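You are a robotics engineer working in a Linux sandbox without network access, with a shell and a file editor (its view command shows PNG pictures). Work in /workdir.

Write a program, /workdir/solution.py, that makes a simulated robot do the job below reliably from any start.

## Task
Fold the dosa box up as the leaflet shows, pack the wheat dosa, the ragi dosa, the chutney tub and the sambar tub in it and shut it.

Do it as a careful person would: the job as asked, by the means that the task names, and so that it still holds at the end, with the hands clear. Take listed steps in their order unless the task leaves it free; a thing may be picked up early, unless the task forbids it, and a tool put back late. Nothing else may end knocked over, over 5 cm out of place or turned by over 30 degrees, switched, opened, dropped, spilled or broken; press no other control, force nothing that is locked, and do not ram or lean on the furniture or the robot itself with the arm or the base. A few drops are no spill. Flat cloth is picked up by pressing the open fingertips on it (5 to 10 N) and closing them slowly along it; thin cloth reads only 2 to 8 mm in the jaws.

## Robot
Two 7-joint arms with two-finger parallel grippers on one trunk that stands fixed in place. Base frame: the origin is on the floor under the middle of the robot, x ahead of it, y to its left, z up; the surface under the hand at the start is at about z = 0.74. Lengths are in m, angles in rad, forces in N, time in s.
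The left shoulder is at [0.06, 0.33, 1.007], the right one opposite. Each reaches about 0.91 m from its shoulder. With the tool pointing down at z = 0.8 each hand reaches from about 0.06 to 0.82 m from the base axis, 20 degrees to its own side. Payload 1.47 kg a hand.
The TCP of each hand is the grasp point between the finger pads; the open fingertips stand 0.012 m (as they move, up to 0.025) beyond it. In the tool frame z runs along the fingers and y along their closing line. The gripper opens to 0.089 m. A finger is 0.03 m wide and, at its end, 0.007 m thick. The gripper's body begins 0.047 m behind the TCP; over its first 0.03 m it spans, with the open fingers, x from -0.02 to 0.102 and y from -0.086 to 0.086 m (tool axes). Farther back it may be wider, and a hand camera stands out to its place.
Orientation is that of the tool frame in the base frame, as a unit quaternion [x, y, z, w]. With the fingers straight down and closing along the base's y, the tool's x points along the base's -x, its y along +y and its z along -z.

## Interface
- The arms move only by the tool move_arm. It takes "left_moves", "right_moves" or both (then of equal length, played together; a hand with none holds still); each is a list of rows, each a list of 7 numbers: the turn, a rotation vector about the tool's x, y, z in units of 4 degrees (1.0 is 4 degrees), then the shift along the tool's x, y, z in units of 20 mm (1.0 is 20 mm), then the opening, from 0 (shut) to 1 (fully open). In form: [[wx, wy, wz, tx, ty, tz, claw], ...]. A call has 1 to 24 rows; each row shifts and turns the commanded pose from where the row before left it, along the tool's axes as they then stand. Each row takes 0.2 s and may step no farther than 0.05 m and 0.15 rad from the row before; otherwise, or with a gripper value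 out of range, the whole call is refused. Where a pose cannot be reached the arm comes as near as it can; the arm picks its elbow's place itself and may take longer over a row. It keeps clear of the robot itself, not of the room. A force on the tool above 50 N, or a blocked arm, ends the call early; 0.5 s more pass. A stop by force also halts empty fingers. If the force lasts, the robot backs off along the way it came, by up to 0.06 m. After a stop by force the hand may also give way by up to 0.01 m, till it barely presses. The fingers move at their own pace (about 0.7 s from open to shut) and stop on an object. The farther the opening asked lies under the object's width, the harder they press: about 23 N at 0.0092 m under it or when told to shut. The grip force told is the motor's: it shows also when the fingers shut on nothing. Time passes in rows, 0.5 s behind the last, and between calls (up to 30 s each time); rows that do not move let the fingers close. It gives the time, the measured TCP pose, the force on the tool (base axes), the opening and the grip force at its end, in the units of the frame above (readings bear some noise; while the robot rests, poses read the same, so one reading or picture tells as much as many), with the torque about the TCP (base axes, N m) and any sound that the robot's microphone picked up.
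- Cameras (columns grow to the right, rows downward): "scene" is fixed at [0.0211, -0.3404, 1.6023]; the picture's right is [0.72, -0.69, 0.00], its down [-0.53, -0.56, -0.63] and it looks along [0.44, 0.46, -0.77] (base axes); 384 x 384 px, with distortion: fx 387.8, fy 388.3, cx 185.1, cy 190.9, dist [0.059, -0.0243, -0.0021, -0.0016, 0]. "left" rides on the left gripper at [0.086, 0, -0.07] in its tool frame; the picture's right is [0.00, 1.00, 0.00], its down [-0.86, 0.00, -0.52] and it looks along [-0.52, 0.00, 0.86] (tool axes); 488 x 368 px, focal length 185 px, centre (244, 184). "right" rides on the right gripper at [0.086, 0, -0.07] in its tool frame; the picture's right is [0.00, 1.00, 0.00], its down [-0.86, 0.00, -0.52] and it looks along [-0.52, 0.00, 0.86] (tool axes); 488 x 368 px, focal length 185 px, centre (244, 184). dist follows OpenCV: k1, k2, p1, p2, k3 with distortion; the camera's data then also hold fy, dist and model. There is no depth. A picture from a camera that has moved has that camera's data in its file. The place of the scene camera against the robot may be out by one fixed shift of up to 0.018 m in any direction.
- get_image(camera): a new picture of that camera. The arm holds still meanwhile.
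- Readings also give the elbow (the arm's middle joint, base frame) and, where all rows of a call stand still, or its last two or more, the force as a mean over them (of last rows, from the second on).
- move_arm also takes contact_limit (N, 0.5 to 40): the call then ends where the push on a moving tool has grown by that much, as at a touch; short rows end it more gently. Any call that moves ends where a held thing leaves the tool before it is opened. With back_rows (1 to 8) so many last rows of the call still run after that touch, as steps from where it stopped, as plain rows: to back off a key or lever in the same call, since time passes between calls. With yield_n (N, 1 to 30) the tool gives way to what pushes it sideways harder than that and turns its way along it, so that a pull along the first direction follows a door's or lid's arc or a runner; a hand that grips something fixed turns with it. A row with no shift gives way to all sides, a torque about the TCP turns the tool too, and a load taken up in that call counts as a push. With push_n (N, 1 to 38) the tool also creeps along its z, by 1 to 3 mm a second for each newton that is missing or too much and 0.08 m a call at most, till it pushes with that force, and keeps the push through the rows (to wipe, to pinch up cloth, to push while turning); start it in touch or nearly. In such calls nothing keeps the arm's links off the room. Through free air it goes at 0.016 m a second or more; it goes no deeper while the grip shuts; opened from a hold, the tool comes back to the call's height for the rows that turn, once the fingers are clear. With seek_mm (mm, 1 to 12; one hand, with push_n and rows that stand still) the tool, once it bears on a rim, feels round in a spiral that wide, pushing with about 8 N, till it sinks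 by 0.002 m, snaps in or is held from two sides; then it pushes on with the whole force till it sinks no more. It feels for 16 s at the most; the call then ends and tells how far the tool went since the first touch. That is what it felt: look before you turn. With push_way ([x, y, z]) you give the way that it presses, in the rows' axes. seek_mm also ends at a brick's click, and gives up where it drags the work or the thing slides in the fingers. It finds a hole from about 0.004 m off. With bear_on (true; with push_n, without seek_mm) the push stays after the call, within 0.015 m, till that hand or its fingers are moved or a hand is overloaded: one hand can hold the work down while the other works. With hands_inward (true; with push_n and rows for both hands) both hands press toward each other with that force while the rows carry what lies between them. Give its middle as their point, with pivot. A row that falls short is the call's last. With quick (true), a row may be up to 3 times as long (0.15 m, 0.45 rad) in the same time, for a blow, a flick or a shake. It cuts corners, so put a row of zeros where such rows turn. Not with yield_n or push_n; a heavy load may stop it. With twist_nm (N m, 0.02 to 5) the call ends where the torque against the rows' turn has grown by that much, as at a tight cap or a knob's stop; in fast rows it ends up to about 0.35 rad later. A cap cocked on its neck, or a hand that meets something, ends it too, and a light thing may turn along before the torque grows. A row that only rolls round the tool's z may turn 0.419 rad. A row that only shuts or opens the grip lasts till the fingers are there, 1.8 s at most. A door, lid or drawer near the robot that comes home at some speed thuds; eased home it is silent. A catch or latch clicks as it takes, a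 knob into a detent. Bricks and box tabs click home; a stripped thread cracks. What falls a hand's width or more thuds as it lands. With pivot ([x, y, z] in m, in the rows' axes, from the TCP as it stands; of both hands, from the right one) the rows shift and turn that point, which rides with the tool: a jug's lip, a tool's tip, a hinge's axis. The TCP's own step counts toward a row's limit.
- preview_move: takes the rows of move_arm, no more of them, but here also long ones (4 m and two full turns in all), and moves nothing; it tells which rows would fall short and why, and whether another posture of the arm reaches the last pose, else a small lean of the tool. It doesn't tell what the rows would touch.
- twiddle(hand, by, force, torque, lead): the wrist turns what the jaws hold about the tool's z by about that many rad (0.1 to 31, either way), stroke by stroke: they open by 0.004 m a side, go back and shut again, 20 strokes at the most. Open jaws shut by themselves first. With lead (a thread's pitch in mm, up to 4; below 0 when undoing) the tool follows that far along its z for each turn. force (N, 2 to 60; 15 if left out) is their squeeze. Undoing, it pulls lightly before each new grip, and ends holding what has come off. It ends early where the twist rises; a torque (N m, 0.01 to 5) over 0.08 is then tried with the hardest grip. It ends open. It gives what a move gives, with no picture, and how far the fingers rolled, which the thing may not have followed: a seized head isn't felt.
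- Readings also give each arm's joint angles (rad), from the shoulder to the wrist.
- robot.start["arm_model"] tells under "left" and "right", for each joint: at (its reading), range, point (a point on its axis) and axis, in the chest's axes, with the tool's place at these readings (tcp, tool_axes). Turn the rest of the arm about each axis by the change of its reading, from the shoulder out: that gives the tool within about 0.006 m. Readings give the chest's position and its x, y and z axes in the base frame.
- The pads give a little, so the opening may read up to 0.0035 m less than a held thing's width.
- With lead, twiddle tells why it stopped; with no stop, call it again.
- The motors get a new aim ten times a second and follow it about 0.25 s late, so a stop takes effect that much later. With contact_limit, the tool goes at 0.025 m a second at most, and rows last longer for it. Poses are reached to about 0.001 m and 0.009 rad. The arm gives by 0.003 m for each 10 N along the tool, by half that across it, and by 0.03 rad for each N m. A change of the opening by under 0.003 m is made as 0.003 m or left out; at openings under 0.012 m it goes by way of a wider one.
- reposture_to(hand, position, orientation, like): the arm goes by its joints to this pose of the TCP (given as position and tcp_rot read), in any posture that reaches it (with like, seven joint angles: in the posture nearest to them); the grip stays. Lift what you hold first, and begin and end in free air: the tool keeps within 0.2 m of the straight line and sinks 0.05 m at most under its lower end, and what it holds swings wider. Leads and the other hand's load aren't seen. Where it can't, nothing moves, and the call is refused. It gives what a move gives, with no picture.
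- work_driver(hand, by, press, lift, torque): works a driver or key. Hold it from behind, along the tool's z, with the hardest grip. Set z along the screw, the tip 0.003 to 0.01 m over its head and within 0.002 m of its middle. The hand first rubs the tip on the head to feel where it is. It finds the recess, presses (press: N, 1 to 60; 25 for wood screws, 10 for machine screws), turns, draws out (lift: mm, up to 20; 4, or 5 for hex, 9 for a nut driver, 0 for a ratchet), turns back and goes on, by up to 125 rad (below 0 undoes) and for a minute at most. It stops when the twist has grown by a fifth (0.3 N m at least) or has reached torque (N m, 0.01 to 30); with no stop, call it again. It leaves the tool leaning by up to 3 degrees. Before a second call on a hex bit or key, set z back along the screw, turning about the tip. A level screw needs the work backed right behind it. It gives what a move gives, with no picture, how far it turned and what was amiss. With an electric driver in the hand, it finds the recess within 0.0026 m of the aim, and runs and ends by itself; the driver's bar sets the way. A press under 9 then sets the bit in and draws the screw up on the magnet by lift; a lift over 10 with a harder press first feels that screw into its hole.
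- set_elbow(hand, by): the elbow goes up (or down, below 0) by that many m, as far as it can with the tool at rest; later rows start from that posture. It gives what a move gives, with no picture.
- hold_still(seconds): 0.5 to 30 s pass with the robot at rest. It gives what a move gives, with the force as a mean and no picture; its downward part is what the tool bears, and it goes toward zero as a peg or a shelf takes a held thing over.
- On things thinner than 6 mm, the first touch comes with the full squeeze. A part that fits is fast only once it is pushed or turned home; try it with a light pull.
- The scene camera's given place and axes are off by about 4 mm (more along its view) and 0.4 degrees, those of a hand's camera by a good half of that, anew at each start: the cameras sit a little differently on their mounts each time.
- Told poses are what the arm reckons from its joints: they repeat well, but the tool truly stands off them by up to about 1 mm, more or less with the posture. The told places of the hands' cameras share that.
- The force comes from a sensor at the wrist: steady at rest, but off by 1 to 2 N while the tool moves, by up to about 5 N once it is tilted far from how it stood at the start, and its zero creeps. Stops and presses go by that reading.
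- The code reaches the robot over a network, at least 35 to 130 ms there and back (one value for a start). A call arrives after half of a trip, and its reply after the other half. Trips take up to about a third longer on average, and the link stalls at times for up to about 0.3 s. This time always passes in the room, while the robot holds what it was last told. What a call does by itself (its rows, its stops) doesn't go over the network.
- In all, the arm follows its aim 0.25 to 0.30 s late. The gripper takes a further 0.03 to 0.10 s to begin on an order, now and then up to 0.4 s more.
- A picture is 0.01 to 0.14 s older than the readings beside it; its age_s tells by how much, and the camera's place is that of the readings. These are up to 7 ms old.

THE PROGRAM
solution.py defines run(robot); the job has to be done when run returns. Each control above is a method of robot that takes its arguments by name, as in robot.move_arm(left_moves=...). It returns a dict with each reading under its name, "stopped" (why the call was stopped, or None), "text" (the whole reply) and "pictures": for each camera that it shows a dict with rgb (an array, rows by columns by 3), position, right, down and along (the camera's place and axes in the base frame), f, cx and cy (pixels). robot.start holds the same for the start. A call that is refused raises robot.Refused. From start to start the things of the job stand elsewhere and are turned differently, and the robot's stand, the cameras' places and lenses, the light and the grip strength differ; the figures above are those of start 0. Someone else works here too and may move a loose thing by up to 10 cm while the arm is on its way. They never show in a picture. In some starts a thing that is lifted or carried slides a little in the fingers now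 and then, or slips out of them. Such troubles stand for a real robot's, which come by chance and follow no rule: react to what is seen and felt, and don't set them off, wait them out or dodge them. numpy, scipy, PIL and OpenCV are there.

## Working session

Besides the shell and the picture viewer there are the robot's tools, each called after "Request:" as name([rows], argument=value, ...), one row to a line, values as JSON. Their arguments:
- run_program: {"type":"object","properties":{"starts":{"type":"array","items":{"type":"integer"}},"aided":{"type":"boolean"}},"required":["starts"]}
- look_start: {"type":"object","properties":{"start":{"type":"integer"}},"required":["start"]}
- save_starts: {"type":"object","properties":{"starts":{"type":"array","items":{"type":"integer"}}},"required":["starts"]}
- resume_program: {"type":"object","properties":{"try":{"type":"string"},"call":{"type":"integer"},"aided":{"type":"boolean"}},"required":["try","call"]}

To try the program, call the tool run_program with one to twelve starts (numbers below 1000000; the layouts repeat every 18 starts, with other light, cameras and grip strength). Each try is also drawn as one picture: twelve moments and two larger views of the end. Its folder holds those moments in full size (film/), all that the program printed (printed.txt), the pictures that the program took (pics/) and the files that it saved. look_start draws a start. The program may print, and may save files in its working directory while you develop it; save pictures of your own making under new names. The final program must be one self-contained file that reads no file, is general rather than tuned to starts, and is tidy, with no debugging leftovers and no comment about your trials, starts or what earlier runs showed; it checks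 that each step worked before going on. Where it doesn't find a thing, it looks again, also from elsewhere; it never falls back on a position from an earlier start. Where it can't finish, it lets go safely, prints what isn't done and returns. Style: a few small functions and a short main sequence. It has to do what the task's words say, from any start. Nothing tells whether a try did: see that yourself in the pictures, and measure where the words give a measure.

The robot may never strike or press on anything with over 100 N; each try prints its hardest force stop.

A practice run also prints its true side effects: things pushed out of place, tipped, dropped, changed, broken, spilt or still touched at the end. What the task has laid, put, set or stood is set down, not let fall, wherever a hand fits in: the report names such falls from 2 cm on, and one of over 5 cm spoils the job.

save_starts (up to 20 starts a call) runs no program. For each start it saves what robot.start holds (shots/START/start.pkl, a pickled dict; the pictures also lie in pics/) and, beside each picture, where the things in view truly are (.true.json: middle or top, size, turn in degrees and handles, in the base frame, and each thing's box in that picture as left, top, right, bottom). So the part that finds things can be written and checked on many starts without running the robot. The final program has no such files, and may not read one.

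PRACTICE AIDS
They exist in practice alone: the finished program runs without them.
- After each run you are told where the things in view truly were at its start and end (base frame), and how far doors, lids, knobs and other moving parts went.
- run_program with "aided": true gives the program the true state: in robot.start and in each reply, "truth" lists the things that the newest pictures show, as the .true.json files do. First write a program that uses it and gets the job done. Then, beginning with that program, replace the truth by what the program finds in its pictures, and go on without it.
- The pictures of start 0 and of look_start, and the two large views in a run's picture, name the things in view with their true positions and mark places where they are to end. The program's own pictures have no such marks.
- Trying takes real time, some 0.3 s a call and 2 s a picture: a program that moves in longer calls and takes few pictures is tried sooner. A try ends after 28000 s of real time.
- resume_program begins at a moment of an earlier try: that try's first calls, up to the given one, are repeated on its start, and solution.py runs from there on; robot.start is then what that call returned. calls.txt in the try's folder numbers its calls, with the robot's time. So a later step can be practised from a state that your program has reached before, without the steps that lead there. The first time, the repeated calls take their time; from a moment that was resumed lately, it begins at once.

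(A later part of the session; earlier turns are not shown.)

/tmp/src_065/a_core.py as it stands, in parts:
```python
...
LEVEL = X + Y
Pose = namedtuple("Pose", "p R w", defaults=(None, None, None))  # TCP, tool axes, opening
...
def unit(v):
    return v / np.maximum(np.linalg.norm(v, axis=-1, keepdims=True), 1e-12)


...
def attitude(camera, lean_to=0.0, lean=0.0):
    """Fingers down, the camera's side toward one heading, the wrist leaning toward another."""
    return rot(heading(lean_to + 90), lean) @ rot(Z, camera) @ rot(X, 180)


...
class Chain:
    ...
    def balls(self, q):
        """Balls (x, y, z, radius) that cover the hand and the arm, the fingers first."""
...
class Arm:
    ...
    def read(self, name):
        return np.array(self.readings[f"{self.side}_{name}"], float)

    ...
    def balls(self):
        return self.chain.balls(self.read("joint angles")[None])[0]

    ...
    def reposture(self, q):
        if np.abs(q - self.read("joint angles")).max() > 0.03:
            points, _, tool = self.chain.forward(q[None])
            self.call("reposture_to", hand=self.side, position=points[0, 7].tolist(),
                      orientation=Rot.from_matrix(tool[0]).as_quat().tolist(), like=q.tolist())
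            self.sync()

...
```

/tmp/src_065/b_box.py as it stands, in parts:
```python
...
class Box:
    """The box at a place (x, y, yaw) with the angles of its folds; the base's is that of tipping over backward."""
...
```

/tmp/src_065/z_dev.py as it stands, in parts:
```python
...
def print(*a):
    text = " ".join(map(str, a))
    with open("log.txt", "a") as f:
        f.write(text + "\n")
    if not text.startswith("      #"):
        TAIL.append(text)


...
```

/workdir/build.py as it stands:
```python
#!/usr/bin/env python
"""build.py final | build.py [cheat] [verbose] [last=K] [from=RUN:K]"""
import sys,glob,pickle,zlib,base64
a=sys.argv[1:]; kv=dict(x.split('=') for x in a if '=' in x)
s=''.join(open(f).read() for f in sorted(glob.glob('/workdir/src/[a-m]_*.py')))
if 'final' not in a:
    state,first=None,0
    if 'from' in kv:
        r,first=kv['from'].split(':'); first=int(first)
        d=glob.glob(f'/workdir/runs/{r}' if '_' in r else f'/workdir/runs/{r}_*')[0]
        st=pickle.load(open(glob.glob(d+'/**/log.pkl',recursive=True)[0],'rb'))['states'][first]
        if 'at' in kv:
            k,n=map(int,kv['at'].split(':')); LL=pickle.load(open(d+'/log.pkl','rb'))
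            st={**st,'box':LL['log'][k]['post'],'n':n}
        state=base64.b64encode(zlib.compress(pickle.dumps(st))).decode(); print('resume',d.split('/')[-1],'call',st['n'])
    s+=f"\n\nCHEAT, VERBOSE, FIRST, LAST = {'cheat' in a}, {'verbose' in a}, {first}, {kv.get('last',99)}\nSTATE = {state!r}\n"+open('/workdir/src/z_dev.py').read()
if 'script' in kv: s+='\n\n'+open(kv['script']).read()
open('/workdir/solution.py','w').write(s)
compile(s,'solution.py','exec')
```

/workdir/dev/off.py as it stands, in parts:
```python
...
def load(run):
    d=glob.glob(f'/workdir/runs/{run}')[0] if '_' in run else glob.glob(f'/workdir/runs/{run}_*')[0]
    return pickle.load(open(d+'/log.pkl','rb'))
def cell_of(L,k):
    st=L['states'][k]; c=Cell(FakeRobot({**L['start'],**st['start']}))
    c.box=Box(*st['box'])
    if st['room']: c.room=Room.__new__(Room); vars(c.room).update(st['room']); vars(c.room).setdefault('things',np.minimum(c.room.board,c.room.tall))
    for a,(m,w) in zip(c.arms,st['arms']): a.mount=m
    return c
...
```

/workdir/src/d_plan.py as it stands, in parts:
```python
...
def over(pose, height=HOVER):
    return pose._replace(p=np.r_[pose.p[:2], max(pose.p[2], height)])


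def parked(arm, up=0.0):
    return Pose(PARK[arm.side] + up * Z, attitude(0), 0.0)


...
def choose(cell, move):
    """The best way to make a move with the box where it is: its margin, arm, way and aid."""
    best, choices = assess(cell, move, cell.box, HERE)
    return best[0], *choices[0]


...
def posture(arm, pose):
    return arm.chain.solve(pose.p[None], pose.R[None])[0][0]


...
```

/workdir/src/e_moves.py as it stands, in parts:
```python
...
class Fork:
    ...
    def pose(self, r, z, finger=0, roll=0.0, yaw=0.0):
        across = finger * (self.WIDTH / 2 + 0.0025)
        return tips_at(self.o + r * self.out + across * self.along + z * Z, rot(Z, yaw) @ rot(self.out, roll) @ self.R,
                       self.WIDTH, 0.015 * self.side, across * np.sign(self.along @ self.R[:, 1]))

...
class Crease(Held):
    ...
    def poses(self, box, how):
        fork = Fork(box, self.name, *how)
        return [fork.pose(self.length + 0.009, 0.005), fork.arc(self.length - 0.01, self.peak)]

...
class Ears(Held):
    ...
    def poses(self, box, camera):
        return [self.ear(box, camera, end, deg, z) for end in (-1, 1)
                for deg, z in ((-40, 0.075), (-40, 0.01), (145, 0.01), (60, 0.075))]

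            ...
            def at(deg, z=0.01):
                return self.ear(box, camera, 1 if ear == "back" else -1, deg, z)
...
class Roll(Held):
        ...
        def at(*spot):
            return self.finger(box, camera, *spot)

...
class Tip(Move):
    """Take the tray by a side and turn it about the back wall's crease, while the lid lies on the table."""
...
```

```bash
cd /workdir && sed -n '/== 2/,$p' runs/067_start250/log.txt | sed -E 's/ (fw|wt|iw|ls|rs|lfe|rfe|lbe|rbe) (8|9)[0-9](\/(8|9)[0-9])?//g' | cut -c1-260 | head -60
```

```text
== 2 fold the back wall, the wings and the flap (#178 t366)
  #183 t383 survey[23] (0.497 0.137 -29.9) err [-0.5 -0.1 -0.9]
      #186 l [ -0.1 101.5 159.8] [ 0.1 -0.2  0. ] w 34.7 g 0.1 o [ 0.  1. -0.]
  #187 t396 track[24] (0.497 0.138 -29.8) err [-0.8  0.7 -0.8]
 > Slide [  0.4141   0.1747 -41.8671]: left (1, 0) aid None  (#187)
      #188 l [ -0.5 101.9  43. ] [ 0.3 -0.2  0. ] w 34.7 g 0.0 o [-0.  1. -0.]
      #189 l [ -0.7 101.9  42.9] [0.1 0.2 0.2] w 2.9 g 24.7 o [-0.  1. -0.]
      #190 l [-69.   90.1  42.9] [ 0.7  0.3 -0.2] w 2.9 g 25.5 o [0. 1. 0.]
      #191 l [-69.   90.1  42.8] [ 0.4  0.1 -0.3] w 34.7 g 0.0 o [-0.  1. -0.]
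      #192 l [ -0.6 100.1 159.5] [ 0.1 -0.1 -0.4] w 34.7 g 0.1 o [-0.  1. -0.]
  #193 t404 track[25] (0.414 0.174 -42.0) err [-0.5  0.1 -0. ]
      #196 r [ -32.6 -101.7  160.6] [-0.2  0.4 -0.1] w 34.7 g 0.1 o [ 0. -0. -0.]
      #197 l [-274.2  164.2  229.7] [0.2 0.3 0. ] w 0.0 g 22.7 o [-0.  1. -0.]
  #198 t412 track[26] (0.415 0.172 -42.0) err [ 2.2 -0.2  0. ]
 > Tip : right (-1, 0) aid None  (#198)
   #199 right hand out of reach, approached as far as the arm can: row 3 (row 3: the arm would meet the other arm; short by 0.03 m and 0.0 rad)
      #199 r [ -33.  -101.4  102.1] [-0.3  0.2  0.4] w 34.7 g 0.1 o [0. 0. 0.]
Trying again: the right hand was held up: a row fell short
      #200 r [ -33.8 -101.3  159. ] [-0.2  0.5  0.1] w 34.7 g 0.1 o [ 0.  0. -0.]
      #204 r [ 215.3 -307.   339.9] [-0.3  0.7  0. ] w 0.0 g 22.8 o [ 0. -0.  0.]
  #206 t428 survey[27] (0.415 0.174 -42.2) err [ 0.6  0.7 -0.2] TIP 0 bw 0/-0
      #210 r [ -32.6 -101.5  159.1] [-0.2  0.4 -0.1] w 34.7 g 0.2 o [ 0.  0. -0.]
  #211 t446 track[28] (0.415 0.173 -42.0) err [ 0.9  0.  -0. ] TIP 0 bw 1/-0
 > Tip : right (-1, 0) aid None  (#211)
   #212 right hand out of reach, approached as far as the arm can: row 3 (row 3: the arm would meet the other arm; short by 0.029 m and 0.0 rad)
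      #212 r [ -32.8 -101.2  101.8] [-0.3  0.5 -0.1] w 34.7 g 0.1 o [ 0.  0. -0.]
Trying again: the right hand was held up: a row fell short
      #213 r [ -32.2 -102.2  160. ] [ 0.   0.6 -0.4] w 34.7 g 0.1 o [ 0.  0. -0.]
      #217 r [ 216.8 -307.3  339.4] [-0.5  0.5  0. ] w 0.0 g 22.7 o [ 0. -0.  0.]
  #219 t461 survey[29] (0.415 0.174 -42.1) err [ 0.5  0.5 -0.1] TIP 0 bw 0/-0
      #223 r [ -32.4 -101.1  159.3] [-0.2  0.2  0. ] w 34.7 g 0.1 o [ 0. -0.  0.]
  #224 t478 track[30] (0.414 0.173 -42.0) err [ 0.9 -0.4 -0. ] TIP 0 bw 1/-0
 > Tip : right (-1, 0) aid None  (#224)
   #225 right hand out of reach, approached as far as the arm can: row 3 (row 3: the arm would meet the other arm; short by 0.029 m and 0.0 rad)
      #225 r [ -32.5 -101.2  103.3] [-0.3  0.4  0.1] w 34.7 g 0.1 o [ 0. -0. -0.]
Trying again: the right hand was held up: a row fell short
      #226 r [ -32.7 -102.4  159.6] [-0.3  0.5 -0.3] w 34.7 g 0.0 o [ 0. -0. -0.]
      #230 r [ 216.8 -306.7  339.5] [-0.2  0.5 -0.1] w 0.0 g 22.8 o [0. 0. 0.]
  #232 t494 survey[31] (0.415 0.174 -42.2) err [ 0.7  0.4 -0.2] TIP 0 bw 0/-0
      #236 r [ -32.4 -101.6  159.3] [-0.3  0.3  0. ] w 34.7 g 0.0 o [ 0. -0.  0.]
  #237 t511 track[32] (0.414 0.173 -42.0) err [ 0.6 -0.2 -0. ] TIP 0 bw 1/-0
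 > Tip : right (-1, 0) aid None  (#237)
   #238 right hand out of reach, approached as far as the arm can: row 3 (row 3: the arm would meet the other arm; short by 0.029 m and 0.0 rad)
      #238 r [ -32.6 -101.6  101.8] [-0.4  0.4  0. ] w 34.7 g 0.1 o [ 0. -0.  0.]
Trying again: the right hand was held up: a row fell short
      #239 r [ -32.8 -101.5  159.3] [-0.5  0.1 -0.2] w 34.7 g 0.1 o [ 0. -0.  0.]
      #243 r [ 217.  -306.7  339.5] [0.  0.1 0.1] w 0.0 g 22.7 o [0. 0. 0.]
  #245 t526 survey[33] (0.415 0.174 -42.2) err [ 0.6  0.8 -0.2] TIP 0 bw 0/-0
STOPPED: the card does not stay as it is folded
```

```bash
cd /workdir && grep -B10 -A12 "Trying again" runs/067_start246/log.txt | sed -E 's/ (fw|wt|iw|ls|rs|lfe|rfe|lbe|rbe) (8|9)[0-9](\/(8|9)[0-9])?//g' | cut -c1-260
```

```text
      #295 l [ 22.6 362.5 229.7] [-0.2 -0.2 -0.5] w 0.0 g 18.4 o [ 0. -0.  0.]
  #296 t582 track[37] (0.363 0.117 10.4)  TIP 37 bw 37/38 f 59 lw 90/90 rw 90
 > Tip : right (1, 0) aid None  (#296)
      #297 r [ 33.5 101.9 129.1] [ 0.6 -0.1  0.2] w 34.7 g 0.1 o [-0. -0. -1.]
      #298 r [ 41.1 101.3  79.8] [-0.1  0.1  0.2] w 34.7 g 0.0 o [-0. -0. -0.]
      #299 r [ 41.  100.9  79.3] [ 0.3 -0.2  0.2] w 3.2 g 18.6 o [-0. -0. -0.]
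      #300 r [  4.  101.7  35.8] [-0.2 -1.1 -0.1] w 2.9 g 19.4 o [-0. -0. -0.]
      #302 r [  3.7 101.8  36.1] [-0.6 -0.8  0.2] w 34.7 g 0.2 o [-0. -0. -0.]
   #303 right hand out of reach, approached as far as the arm can: row 2 (row 2: the arm would meet the other arm; short by 0.018 m and 0.0 rad)
      #303 r [-19.7 102.   59. ] [-0.5 -0.9  0.3] w 34.7 g 0.0 o [-0. -0. -0.]
Trying again: the right hand was held up: a row fell short
   #304 right hand out of reach, approached as far as the arm can: row 1 (row 1: the arm would meet the other arm; short by 0.034 m and 0.0 rad)
      #304 r [-19.6 102.1  59.1] [-0.7 -0.9  0.3] w 34.7 g 0.1 o [-0.  0. -0.]
   #305 right hand out of reach, approached as far as the arm can: row 1 (row 1: the arm would meet the other arm; short by 0.034 m and 0.0 rad)
      #305 r [-19.5 102.   59. ] [-0.6 -0.8  0.4] w 34.7 g 0.0 o [-0.  0. -0.]
      #306 l [ 23.5 364.4 289.7] [ 0.   0.  -0.6] w 0.0 g 18.3 o [-0. -1.  0.]
      #307 r [-22.   48.6  87.5] [0.1 0.1 0.1] w 34.7 g 0.2 o [-0. -0. -1.]
      #308 r [-21.7  48.5 193. ] [ 0.2  0.1 -0.5] w 34.7 g 0.0 o [-0.  0. -1.]
      #311 r [ -50.8 -313.7  339.5] [0.2 0.2 0.1] w 0.0 g 18.2 o [-0.  0. -0.]
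  #313 t609 survey[38] (0.366 0.110 11.5) err [-0.6  0.3 -0.5] TIP 0 bw 34/35 f 59/59 lw 89/90 rw 90
      #316 r [-32.4 101.8 209.6] [-0.4 -0.9  0.1] w 34.7 g 0.1 o [-0. -0. -0.]
  #317 t624 track[39] (0.366 0.111 11.6) err [-0.9  0.9 -0.4] TIP 0 bw 34/35 f 59 lw 90/90 rw 90
 > Tip : right (1, 0) aid None  (#317)
```

```bash
cd /workdir && cat > dev/meet.py <<'E'
exec(open('/workdir/dev/off.py').read())
for run,k,mv,loc in (('067_start250',26,Tip(91,40),(-33,-101.4,102.1)),('067_start246',37,Tip(0),(-19.7,102,59))):
    L=load(run); e=L['log'][k]; c=cell_of(L,2); c.box=Box(*e['post'])
    rd=L['pics'][e['pics'][-1]]['readings']; c.arms[0].readings.update(rd)
    mg,arm,how,aid=choose(c,mv); print(run,c.box.place,mg,arm.side,how)
    l=arm.other; lb=l.balls(); print(' other q',l.read('joint angles'),'park q',posture(l,parked(l)).round(2),'own q',arm.read('joint angles'))
    for P in [over(mv.poses(c.box,how)[0])]+mv.poses(c.box,how)+[Pose(c.box.at(*np.array(loc)/1000),mv.poses(c.box,how)[-1 if k==37 else 0].R)]:
        q=posture(arm,P); b=arm.chain.balls(q[None])[0]
        D=np.linalg.norm(b[:,None,:3]-lb[None,:,:3],axis=2)-b[:,None,3]-lb[None,:,3]; i,j=np.unravel_index(D.argmin(),D.shape)
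        print('  ',P.p.round(3),q.round(2),'gap %.3f'%D.min(),i,j,b[i].round(3),lb[j].round(3))
E
OMP_NUM_THREADS=1 python dev/meet.py; sed -n 195,203p runs/067_start250/calls.txt | cut -c1-200; grep -h "would meet" runs/0[56]*/log.txt | cut -c1-150 | sort | uniq -c | sort -rn | head -20; grep -l "would meet" runs/0[56]*/log.txt
```

```text
067_start250 [  0.41547064   0.1723474  -41.96562395] 0.03 right (-1, 0)
 other q [-0.501 -0.599 -0.017  2.569 -0.014  1.171 -0.508] park q [-0.52 -0.6   0.    2.57  0.    1.17 -0.52] own q [ 1.309  0.506  0.033  1.653 -0.691  1.464  2.327]
   [0.323 0.119 0.9  ] [ 1.33  0.5   0.    1.66 -0.68  1.45  2.31] gap 0.077 6 7 [0.218 0.213 1.041 0.058] [0.06  0.33  1.007 0.065]
   [0.323 0.119 0.812] [ 1.32  0.64  0.    1.7  -0.71  1.31  2.42] gap 0.074 6 20 [0.218 0.213 0.953 0.058] [0.06  0.33  0.907 0.07 ]
   [0.35  0.095 0.776] [ 1.25  0.67  0.    1.77 -0.77  1.21  2.46] gap 0.104 6 20 [0.245 0.19  0.918 0.058] [0.06  0.33  0.907 0.07 ]
   [0.439 0.015 0.825] [0.45 0.56 0.   1.8  0.77 1.26 0.75] gap 0.388 0 21 [0.439 0.015 0.825 0.035] [0.06  0.33  0.807 0.07 ]
   [0.381 0.067 0.822] [ 0.92  0.33  0.    2.06 -0.13  0.76  1.74] gap 0.271 6 1 [0.368 0.079 1.021 0.058] [0.32  0.444 1.03  0.04 ]
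   [0.323 0.119 0.842] [ 1.32  0.59  0.    1.69 -0.7   1.36  2.39] gap 0.075 6 7 [0.218 0.214 0.984 0.058] [0.06  0.33  1.007 0.065]
067_start246 [ 0.36298755  0.1174085  10.43487172] 0.03 right (1, 0)
 other q [-0.501 -0.599 -0.016  2.569 -0.012  1.169 -0.51 ] park q [-0.52 -0.6   0.    2.57  0.    1.17 -0.52] own q [ 1.061  0.567  0.019  1.363 -0.106  1.15   0.941]
   [0.377 0.223 0.9  ] [ 1.08  0.56  0.    1.49 -0.13  1.01  0.97] gap 0.126 2 1 [0.363 0.256 0.959 0.04 ] [0.321 0.445 1.03  0.04 ]
   [0.377 0.223 0.869] [ 1.08  0.59  0.    1.53 -0.14  0.94  0.98] gap 0.128 19 1 [0.356 0.219 1.017 0.06 ] [0.321 0.445 1.03  0.04 ]
   [0.384 0.225 0.82 ] [ 1.07  0.68  0.    1.54 -0.15  0.84  0.99] gap 0.130 6 1 [0.356 0.219 1.018 0.058] [0.321 0.445 1.03  0.04 ]
   [0.347 0.218 0.776] [ 1.24  0.65  0.    1.85 -1.34  0.69  2.17] gap 0.075 6 20 [0.208 0.192 0.918 0.058] [0.06  0.33  0.907 0.07 ]
   [0.325 0.214 0.799] [ 1.28  0.57  0.    1.91 -1.29  0.72  2.15] gap 0.064 6 20 [0.186 0.189 0.941 0.058] [0.06  0.33  0.907 0.07 ]
195 409.8 s reposture_to
196 411.0 s move_arm
197 412.3 s move_arm
198 412.3 s get_image
199 413.7 s move_arm
200 415.6 s move_arm
201 418.9 s reposture_to
202 420.8 s reposture_to
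203 427.3 s reposture_to
      1    #305 right hand out of reach, approached as far as the arm can: row 1 (row 1: the arm would meet the other arm; short by 0.034 m and 0.0 rad)
      1    #304 right hand out of reach, approached as far as the arm can: row 1 (row 1: the arm would meet the other arm; short by 0.034 m and 0.0 rad)
      1    #303 right hand out of reach, approached as far as the arm can: row 2 (row 2: the arm would meet the other arm; short by 0.018 m and 0.0 rad)
      1    #301 right hand out of reach, approached as far as the arm can: row 1 (row 1: the arm would meet the other arm; short by 0.031 m and 0.0 rad)
      1    #300 right hand out of reach, approached as far as the arm can: row 1 (row 1: the arm would meet the other arm; short by 0.039 m and 0.0 rad)
      1    #299 right hand out of reach, approached as far as the arm can: row 1 (row 1: the arm would meet the other arm; short by 0.031 m and 0.0 rad)
      1    #299 right hand out of reach, approached as far as the arm can: row 1 (row 1: the arm would meet the other arm; short by 0.03 m and 0.0 rad)
      1    #298 right hand out of reach, approached as far as the arm can: row 2 (row 2: the arm would meet the other arm; short by 0.008 m and 0.0 rad)
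      1    #297 right hand out of reach, approached as far as the arm can: row 1 (row 1: the arm would meet the other arm; short by 0.02 m and 0.0 rad)
      1    #238 right hand out of reach, approached as far as the arm can: row 3 (row 3: the arm would meet the other arm; short by 0.029 m and 0.0 rad)
      1    #225 right hand out of reach, approached as far as the arm can: row 3 (row 3: the arm would meet the other arm; short by 0.029 m and 0.0 rad)
      1    #212 right hand out of reach, approached as far as the arm can: row 3 (row 3: the arm would meet the other arm; short by 0.029 m and 0.0 rad)
      1    #199 right hand out of reach, approached as far as the arm can: row 3 (row 3: the arm would meet the other arm; short by 0.03 m and 0.0 rad)
runs/056_start12/log.txt
runs/059_start210/log.txt
runs/067_start246/log.txt
runs/067_start250/log.txt
```

```bash
cd /workdir && for r in 056_start12 059_start210; do grep -B5 -A1 -m1 "would meet" runs/$r/log.txt | sed -E 's/ (fw|wt|iw|ls|rs|lfe|rfe|lbe|rbe) (8|9)[0-9](\/(8|9)[0-9])?//g' | cut -c1-150; done
cat > dev/s1.py <<'E'
def script(cell):
    L, R = cell.arms
    def show(tag):
        b, lb = R.balls(), L.balls()
        D = np.linalg.norm(b[:, None, :3] - lb[None, :, :3], axis=2) - b[:, None, 3] - lb[None, :, 3]
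        i, j = np.unravel_index(D.argmin(), D.shape)
        print(tag, "p", R.pose().p.round(3), "q", R.read("joint angles"), "gap %.3f" % D.min(), i, j, b[i, :3].round(3), "w18", b[18, :3].round(3))
    home, q0 = R.aim, R.read("joint angles")
    for name, park in (("park", None), ("out", Pose(np.array([0.2, 0.7, 0.97]), attitude(0), 0.0)), ("fore", Pose(np.array([0.55, 0.55, 1.0]), attitude(0), 0.0))):
        if park:
            L.reposture(posture(L, park))
        print("left", name, L.read("joint angles"))
        for z in (0.83, 0.9, 1.0):
            for dx, dy in ((0.06, -0.05), (0.12, 0.08), (-0.02, -0.12)):
                p = np.r_[home.p[:2] + [dx, dy], z]
                R.run(Pose(p + 0.0 * Z, home.R))
                wrist = p - 0.2 * home.R[:, 2]
                d = unit((L.chain.shoulder - wrist) * LEVEL)
                why = R.run(Pose(p + 0.24 * d), step=0.01)
                show("%s z%.2f %s" % (name, z, why))
                R.run(Pose(p, home.R))
        R.reposture(q0)
E
./build.py from=067_start250:2 at=26:198 last=1 script=dev/s1.py
```

```text
      #292 r [ 23.1 102.  125.4] [-0.1 -0.2  0. ] w 34.7 g 0.0 o [ 1. -1.  0.]
      #293 r [ 34.1 102.4  76.3] [-0.1  0.1  0.2] w 34.7 g 0.0 o [ 1. -1.  0.]
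      #294 r [ 34.2 101.8  76.3] [-0.1  0.1 -0.5] w 2.9 g 19.6 o [ 1. -1.  1.]
      #295 r [  4.  101.4  37.9] [ 0.6 -0.2 -0.7] w 2.9 g 18.9 o [ 1. -1.  1.]
      #297 r [  2.7 102.4  37.3] [-0.4 -0.1 -0.7] w 34.7 g 0.0 o [ 1. -1.  0.]
   #298 right hand out of reach, approached as far as the arm can: row 2 (row 2: the arm would meet the other arm; short by 0.008 m and 0.0 rad)
      #298 r [-26.8 102.6  67. ] [-0.5  0.1 -0.5] w 34.7 g 0.0 o [ 1. -1.  0.]
      #291 r [ 41.3 101.2  79.5] [-0.1 -0.2  0.3] w 34.7 g 0.1 o [-0. -0. -0.]
      #292 r [ 41.  100.8  79.2] [ 0.1 -0.1  0.2] w 2.8 g 24.8 o [ 0. -0. -0.]
      #293 r [  2.6 101.1  35.7] [-0.2 -0.1 -0.2] w 2.8 g 24.8 o [-0. -0. -0.]
      #295 r [  2.9 101.   35.9] [-0.3 -0.1  0. ] w 34.7 g 0.2 o [ 0. -1. -0.]
      #296 r [-32.4 101.   70.8] [-0.2 -0.2 -0.2] w 34.7 g 0.0 o [ 0. -1. -0.]
   #297 right hand out of reach, approached as far as the arm can: row 1 (row 1: the arm would meet the other arm; short by 0.02 m and 0.0 rad)
      #297 r [-32.6 100.7  80.5] [-0.  -0.2  0. ] w 34.7 g 0.1 o [ 0. -1. -0.]
resume 067_start250 call 198
```

Request:
resume_program(try="067_start250", call=198)

```text
start 250: the program ran to its end; ended at 475 s after 29 calls; force stops 0; side effects: none; picture: runs/068_start250/film.png
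truly, at the start (base frame, m): dosa box middle [0.444, 0.145, 0.741], turned -106.0 degrees; wheat dosa middle [0.355, -0.196, 0.765], turned -114.0 degrees; dosa box inside top [0.445, 0.144, 0.743], turned -106.0 degrees; ragi dosa middle [0.417, -0.228, 0.765], turned -119.0 degrees; chutney tub middle [0.521, -0.231, 0.767], turned -117.0 degrees; sambar tub middle [0.479, -0.311, 0.767], turned -117.0 degrees; dosa box right side middle [0.409, 0.024, 0.741], turned to 0.0 degrees (shut 90.0, open 0.0); dosa box right front ear middle [0.301, 0.055, 0.741], turned to -0.0 degrees (shut 90.0, open 0.0); dosa box front wall middle [0.337, 0.175, 0.741], turned to -0.0 degrees (shut 90.0, open 0.0); dosa box wall top middle [0.311, 0.183, 0.741], turned to -0.0 degrees (shut 90.0, open 0.0); dosa box inner wall middle [0.285, 0.19, 0.741], turned to -0.0 degrees (shut 90.0, open 0.0); dosa box right back ear middle [0.515, -0.006, 0.741], turned to 0.0 degrees (shut 90.0, open 0.0); dosa box back wall middle [0.55, 0.114, 0.741], turned to -0.0 degrees (shut 90.0, open 0.0); parts board middle [0.438, -0.239, 0.745], turned -117.0 degrees; dosa box left side middle [0.478, 0.265, 0.741], turned to 0.0 degrees (shut 90.0, open 0.0); dosa box left front ear middle [0.37, 0.296, 0.741], turned to -0.0 degrees (shut 90.0, open 0.0)
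truly, at the end (base frame, m): dosa box middle [0.414, 0.174, 0.742], turned -132.0 degrees; wheat dosa middle [0.355, -0.196, 0.765], turned -114.0 degrees; dosa box inside top [0.416, 0.172, 0.743], turned -132.0 degrees; ragi dosa middle [0.417, -0.228, 0.765], turned -119.0 degrees; chutney tub middle [0.521, -0.231, 0.767], turned -117.0 degrees; sambar tub middle [0.479, -0.311, 0.767], turned -117.0 degrees; dosa box right side middle [0.347, 0.098, 0.766], turned to 89.2 degrees (shut 90.0, open 0.0); dosa box right front ear middle [0.304, 0.175, 0.766], turned to 89.6 degrees (shut 90.0, open 0.0); dosa box wall top middle [0.352, 0.229, 0.79], turned to 89.6 degrees (shut 90.0, open 0.0); dosa box inner wall middle [0.355, 0.227, 0.766], turned to 89.5 degrees (shut 90.0, open 0.0); dosa box front wall middle [0.35, 0.231, 0.766], turned to 89.4 degrees (shut 90.0, open 0.0); dosa box right back ear middle [0.429, 0.06, 0.766], turned to 83.5 degrees (shut 90.0, open 0.0); dosa box left front ear middle [0.4, 0.283, 0.766], turned to 89.6 degrees (shut 90.0, open 0.0); dosa box back wall middle [0.497, 0.1, 0.742], turned to -0.3 degrees (shut 90.0, open 0.0); dosa box left side middle [0.482, 0.249, 0.766], turned to 89.8 degrees (shut 90.0, open 0.0); dosa box left back ear middle [0.528, 0.173, 0.766], turned to 85.8 degrees (shut 90.0, open 0.0)
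truly, parts that move: dosa box right side turns from 90 (shut) to 0 (open) degrees: 0 at the start, 0 to 147.5 on the way, 89.2 at the end; dosa box right front ear turns from 90 (shut) to 0 (open) degrees: -0 at the start, -31.6 to 146.3 on the way, 89.6 at the end; dosa box front wall turns from 90 (shut) to 0 (open) degrees: -0 at the start, -0 to 90.6 on the way, 89.4 at the end; dosa box wall top turns from 90 (shut) to 0 (open) degrees: -0 at the start, -0 to 97.9 on the way, 89.6 at the end; dosa box inner wall turns from 90 (shut) to 0 (open) degrees: -0 at the start, -0 to 109.7 on the way, 89.5 at the end; dosa box right back ear turns from 90 (shut) to 0 (open) degrees: 0 at the start, -31.6 to 145.7 on the way, 83.5 at the end; dosa box back wall turns from 90 (shut) to 0 (open) degrees: -0 at the start, -0.3 to 0.2 on the way, -0.3 at the end; dosa box left side turns from 90 (shut) to 0 (open) degrees: 0 at the start, 0 to 148.6 on the way, 89.8 at the end
STOPPED: the robot refused a call (it found no way there; nothing moved)
```

```bash
cd /workdir && grep -v "^      #" runs/068_start250/log.txt | cut -c1-230
```

```text
left park [-0.501 -0.599 -0.017  2.569 -0.014  1.171 -0.508]
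   #200 right hand out of reach, approached as far as the arm can: row 8 (row 8: the arm would meet the other arm; short by 0.01 m and 0.0 rad)
park z0.83 a row fell short p [0.326 0.113 0.829] q [ 1.293  0.599  0.024  1.719 -0.719  1.33   2.414] gap 0.082 6 7 [0.22  0.208 0.97 ] w18 [0.191 0.165 1.043]
   #203 right hand out of reach, approached as far as the arm can: row 12 (row 12: the arm would meet the other arm; short by 0.01 m and 0.0 rad)
park z0.83 a row fell short p [0.333 0.214 0.83 ] q [ 0.951  1.126  0.84   1.058 -1.29   1.864  2.443] gap 0.033 17 7 [0.2   0.267 1.046] w18 [0.2   0.267 1.046]
   #206 right hand out of reach, approached as far as the arm can: row 6 (row 6: the arm would meet the other arm; short by 0.004 m and 0.0 rad)
park z0.83 a row fell short p [0.273 0.05  0.83 ] q [ 0.478  0.7    1.061  1.986 -1.1    1.66   2.773] gap 0.094 6 7 [0.167 0.144 0.971] w18 [0.161 0.113 1.055]
   #209 right hand out of reach, approached as far as the arm can: row 12 (row 12: the arm would meet the other arm; short by 0.01 m and 0.0 rad)
park z0.90 a row fell short p [0.296 0.135 0.9  ] q [ 0.686  0.798  1.005  1.55  -1.127  1.864  2.578] gap 0.045 6 7 [0.191 0.23  1.041] w18 [0.173 0.191 1.12 ]
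   #212 right hand out of reach, approached as far as the arm can: row 15 (row 15: the arm would meet the other arm; short by 0.009 m and 0.0 rad)
park z0.90 a row fell short p [0.301 0.218 0.9  ] q [ 1.014  1.033  0.853  1.012 -1.23   1.972  2.407] gap 0.017 6 7 [0.195 0.313 1.04 ] w18 [0.166 0.27  1.113]
   #215 right hand out of reach, approached as far as the arm can: row 7 (row 7: the arm would meet the other arm; short by 0.01 m and 0.0 rad)
park z0.90 a row fell short p [0.272 0.052 0.9  ] q [ 0.412  0.565  1.161  1.955 -1.005  1.723  2.665] gap 0.092 6 7 [0.165 0.146 1.041] w18 [0.152 0.11  1.122]
   #218 right hand out of reach, approached as far as the arm can: row 18 (row 18: the arm would meet the other arm; short by 0.006 m and 0.0 rad)
park z1.00 a row fell short p [0.244 0.176 1.   ] q [ 0.948  0.798  0.984  1.187 -1.11   2.115  2.466] gap 0.003 17 13 [0.112 0.229 1.216] w18 [0.112 0.229 1.216]
   #221 right hand out of reach, approached as far as the arm can: row 21 (row 21: the arm would meet the other arm; short by 0.007 m and 0.0 rad)
park z1.00 a row fell short p [0.24  0.227 0.999] q [ 1.236  1.014  0.871  0.703 -1.274  2.21   2.279] gap -0.036 17 13 [0.097 0.278 1.209] w18 [0.097 0.278 1.209]
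   #224 right hand out of reach, approached as far as the arm can: row 13 (row 13: the arm would meet the other arm; short by 0.005 m and 0.0 rad)
park z1.00 a row fell short p [0.239 0.108 1.   ] q [ 0.663  0.567  1.11   1.59  -0.951  1.976  2.546] gap 0.038 6 8 [0.133 0.201 1.142] w18 [0.113 0.162 1.219]
   #227 REFUSED reposture_to it found no way there; nothing moved {'hand': 'left', 'position': [0.1999999999999999, 0.6999999999999996, 0.97], 'orientation': [1.0, -4.118402680831503e-18, -2.0029299624193868e-16, 3.963677802461711
STOPPED: the robot refused a call (it found no way there; nothing moved)
```

```bash
cd /workdir && ls src dev && wc -l src/*.py && cat src/a_core.py
```

```text
dev:
agree_test.py
bear_stat.py
brief.sh
ed.py
first.py
food_test.py
geo.py
jumps.py
kin.py
lay.py
meet.py
model.py
mont.py
motion.py
moved.py
off.py
plan_test.py
prim.py
route_test.py
s1.py
scan_test.py
shut.py
start0.py
t1.py
t10.py
t11.py
t12.py
t13.py
t14.py
t15.py
t16.py
t17.py
t18.py
t19.py
t2.py
t20.py
t21.py
t22.py
t23.py
t24.py
t25.py
t26.py
t27.py
t28.py
t29.py
t3.py
t30.py
t4.py
t5.py
t6.py
t7.py
t8.py
t9.py
track_test.py
trav.py
wings.py

src:
a_core.py
b_box.py
c_see.py
d_plan.py
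e_moves.py
g_job.py
z_dev.py
  243 src/a_core.py
   98 src/b_box.py
  340 src/c_see.py
  193 src/d_plan.py
  598 src/e_moves.py
  323 src/g_job.py
  191 src/z_dev.py
 1986 total
"""Fold the dosa box as its leaflet shows, pack the two dosas and the two tubs, and shut it.

Box axes: u runs from the front wall toward the lid, v to its left, z up from the table.
Lengths are in metres; angles are in degrees, except those of the joints.
"""
import re
from collections import namedtuple
from contextlib import suppress
from itertools import product

import cv2
import numpy as np
from scipy.ndimage import distance_transform_edt, map_coordinates
from scipy.optimize import least_squares
from scipy.spatial.transform import Rotation as Rot

TABLE, CARD, BOARD, FULL = 0.7403, 0.003, 0.01, 0.089
X, Y, Z = np.eye(3)
LEVEL = X + Y

Pose = namedtuple("Pose", "p R w", defaults=(None, None, None))  # TCP, tool axes, opening
STAY = Pose()


class Trouble(Exception):
    """A step did not go as it should."""


# ---------------------------------------------------------------- geometry

def unit(v):
    return v / np.maximum(np.linalg.norm(v, axis=-1, keepdims=True), 1e-12)


def sin(deg):
    return np.sin(np.radians(deg))


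def cos(deg):
    return np.cos(np.radians(deg))


def heading(deg):
    return np.array([cos(deg), sin(deg), 0.0])


def rot(axis, deg):
    x, y, z = axis
    K = np.array([[0, -z, y], [z, 0, -x], [-y, x, 0]])
    return np.eye(3) + np.multiply.outer(sin(deg), K) + np.multiply.outer(1 - cos(deg), K @ K)


def attitude(camera, lean_to=0.0, lean=0.0):
    """Fingers down, the camera's side toward one heading, the wrist leaning toward another."""
    return rot(heading(lean_to + 90), lean) @ rot(Z, camera) @ rot(X, 180)


def tip(w):
    """How far the fingertips stand beyond the TCP at this opening."""
    return np.sqrt(0.055 ** 2 - (w / 2 - 0.0089) ** 2) - 0.03004


def tips_at(point, R, w, x=0.0, y=0.0):
    """The pose that puts a spot (x, y) of the fingertips' plane on a point."""
    return Pose(point - R @ [x, y, tip(w)], R, w)


def gap(a, b):
    """The least room between two sets of balls (x, y, z, radius)."""
    apart = np.linalg.norm(a[..., :, None, :3] - b[..., None, :, :3], axis=-1)
    return (apart - a[..., :, None, 3] - b[..., None, :, 3]).min(axis=(-1, -2))


# ---------------------------------------------------------------- the arms

class Chain:
    """An arm's geometry; all methods take many postures at once."""

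    HAND = np.array([(0, 0, 0, 0.035), (0, 0.035, -0.06, 0.04), (0, -0.035, -0.06, 0.04),
                     (0, 0, -0.115, 0.06), (0.08, 0, -0.08, 0.04), (0.045, 0, -0.13, 0.035),
                     (0, 0, -0.2, 0.058)])
    LINKS = ((0, 3, 0.065, 4), (3, 4, 0.06, 7), (4, 6, 0.06, 2))

    def __init__(self, start, side):
        model, chest = start["arm_model"][side], np.array(start["chest axes"])
        points = np.array(model["point"] + [model["tcp"]]) @ chest + start["chest position"]
        self.shoulder, self.links = points[0], np.diff(points, axis=0)
        self.axes = unit(np.array(model["axis"]) @ chest)
        self.tool = (np.array(model["tool_axes"]) @ chest).T
        self.at, self.range = np.array(model["at"]), np.array(model["range"])
        self.span = np.linalg.norm(np.diff(points[[0, 3, 4]], axis=0), axis=1).sum()

    def forward(self, q):
        """The joints' places with the TCP as the last, the joints' axes and the tool's axes."""
        R = np.tile(np.eye(3), (len(q), 1, 1))
        points, axes = [R[:, 0] * 0 + self.shoulder], []
        for axis, link, angle in zip(self.axes, self.links, np.degrees(q - self.at).T):
            axes.append(R @ axis)
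            R = R @ rot(axis, angle)
            points.append(points[-1] + R @ link)
        return np.stack(points, 1), np.stack(axes, 1), R @ self.tool

    def solve(self, p, R):
        """Postures with the elbow on top, and how far each is from the arm's limits."""
        sense, moved = np.sign(self.axes[0, 2]), [0, 1, 3, 4, 5, 6]
        bearing = np.arctan2(*(p - self.shoulder).T[1::-1])
        q = np.tile([0, 0.3, 0, 1.5, 0, 1.2, 0], (len(p), 1))
        q[:, 0], q[:, 6] = sense * bearing, sense * (bearing - np.arctan2(R[:, 1, 0], R[:, 0, 0]))
        for _ in range(10):
            points, axes, tool = self.forward(q)
            miss = np.c_[p - points[:, 7], 0.15 * np.cross(tool, R, axis=1).sum(2)]
            J = np.concatenate([np.cross(axes, points[:, 7:] - points[:, :7]), 0.3 * axes], 2)[:, moved]
            change = np.linalg.solve(J @ J.transpose(0, 2, 1) + 2e-4 * np.eye(6), J @ miss[..., None])[..., 0]
            q[:, moved] += change / np.maximum(1, np.abs(change).max(1, keepdims=True) / 0.5)
            q[:, 3] = np.clip(q[:, 3], 0.5, 3.1)
        q = (q + np.pi) % (2 * np.pi) - np.pi
        angles = np.c_[q - self.range[:, 0], self.range[:, 1] - q, q[:, 5] - 0.2].min(1)
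        stretch = self.span - 0.015 - np.linalg.norm(points[:, 4] - self.shoulder, axis=1)
        return q, np.minimum(0.15 * angles - 0.01, stretch) - 10 * np.linalg.norm(miss, axis=1)

    def balls(self, q):
        """Balls (x, y, z, radius) that cover the hand and the arm, the fingers first."""
        points, _, tool = self.forward(q)
        parts = [(points[:, 7] + tool @ ball[:3], ball[3]) for ball in self.HAND]
        parts += [(points[:, a] + t * (points[:, b] - points[:, a]), radius)
                  for a, b, radius, n in self.LINKS for t in np.linspace(0, 1, n)]
        parts += [(points[:, 0] - down * Z, 0.07) for down in (0.1, 0.2)]
        return np.stack([np.c_[p, np.full(len(q), radius)] for p, radius in parts], 1)


def rows_of(start, way, step):
    """The poses, one for each row, that lead through these waypoints."""
    poses = [start]
    for goal in way:
        now = poses[-1]
        goal = Pose(*(a if b is None else b for a, b in zip(now, goal)))
        turn = Rot.from_matrix(now.R.T @ goal.R).as_rotvec()
        n = max(1, int(np.ceil(max(np.linalg.norm(goal.p - now.p) / step, np.linalg.norm(turn) / 0.14) - 1e-6)))
        poses += [Pose(now.p + t * (goal.p - now.p), now.R @ Rot.from_rotvec(t * turn).as_matrix(),
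                       now.w + t * (goal.w - now.w)) for t in np.arange(1, n + 1) / n]
    return poses[1:]


def row(a, b):
    turn = Rot.from_matrix(a.R.T @ b.R).as_rotvec(degrees=True)
    return np.r_[turn / 4, a.R.T @ (b.p - a.p) / 0.02, np.clip(b.w / FULL, 0, 1)].tolist()


class Arm:
    """One arm with its hand. Both arms share one dict of the newest readings."""

    def __init__(self, robot, readings, side):
        self.robot, self.readings, self.side = robot, readings, side
        self.chain = Chain(robot.start, side)
        self.aim = self.pose()
        self.give, self.slips, self.bumps = None, 0, []
        self.mount, self.white = np.zeros(6), None
        self.other = None

    def read(self, name):
        return np.array(self.readings[f"{self.side}_{name}"], float)

    def pose(self):
        return Pose(self.read("position"), Rot.from_quat(self.read("tcp_rot")).as_matrix(),
                    float(self.read("grip_width")))

    def force(self):
        return self.read("ft_force")

    def balls(self):
        return self.chain.balls(self.read("joint angles")[None])[0]

    def call(self, control, **arguments):
        try:
            reply = getattr(self.robot, control)(**arguments)
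        except self.robot.Refused as refusal:
            raise Trouble(f"the robot refused a call ({refusal})") from refusal
        clicks = "".join(re.findall(r"heard:.*", reply["text"])).count("click")
        self.readings.update(reply, clicks=self.readings.get("clicks", 0) + clicks)
        return self.readings

    def wait(self, seconds):
        self.call("hold_still", seconds=seconds)

    def sync(self):
        self.aim = self.pose()._replace(w=self.aim.w)

    def run(self, *way, step=0.04, carrying=False, **options):
        """Move through the waypoints; gives the reason if the move ended early."""
        poses = rows_of(self.aim, way, step)
        while poses:
            part = poses[:24]
            rows = [row(a, b) for a, b in zip([self.aim] + part, part)]
            reply = self.call("move_arm", **{self.side + "_moves": rows}, **options)
            self.aim = part[-1]
            why = reply["stopped"] or ("a row fell short" if "short" in reply["text"] else None)
            if why:
                self.sync()
                self.slips += "left the tool" in why
                if carrying or "left the tool" not in why:
                    return why
                done = max(int(re.search(r"row (\d+)", why).group(1)) - 1, 0)
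                poses = rows_of(self.aim, poses[done:], step * 1.01)
            else:
                poses = poses[24:]
        return None

    def go(self, *way, **options):
        """Move through the waypoints, all of them."""
        why = self.run(*way, **options)
        if why:
            raise Trouble(f"the {self.side} hand was held up: {why}")

    def reposture(self, q):
        if np.abs(q - self.read("joint angles")).max() > 0.03:
            points, _, tool = self.chain.forward(q[None])
            self.call("reposture_to", hand=self.side, position=points[0, 7].tolist(),
                      orientation=Rot.from_matrix(tool[0]).as_quat().tolist(), like=q.tolist())
            self.sync()

    def by(self, *shifts, **options):
        self.go(*[Pose(self.aim.p + shift) for shift in shifts], **options)

    def bear(self, against):
        """Press the card onto the table and keep pressing, braced against a push on it."""
        p, R, _ = self.aim
        slant = (0.42 * unit((self.chain.shoulder - p) * LEVEL) - 0.2 * R[:, 2]) * LEVEL - Z
        self.give = -0.011 * slant
        self.go(*[STAY] * 8, push_n=33 / np.linalg.norm(slant), push_way=list(R.T @ unit(slant)), bear_on=True)
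        for _ in range(3):
            off = (self.force() - against) * LEVEL
            if np.linalg.norm(off) < 2.5 and self.force()[2] > 25:
                break
            self.give -= 0.0004 * off
            self.go(Pose(self.aim.p + 0.0004 * off), STAY, STAY, push_n=33, push_way=list(R.T @ -Z), bear_on=True)

    def unbear(self):
        """Ease off the way the arm has given, so that the card stays where it is."""
        if self.give is not None:
            give, self.give = self.give, None
            self.sync()
            self.by(give / 2, give, give + 0.004 * Z, give + 0.05 * Z, step=0.02)
            self.sync()
```

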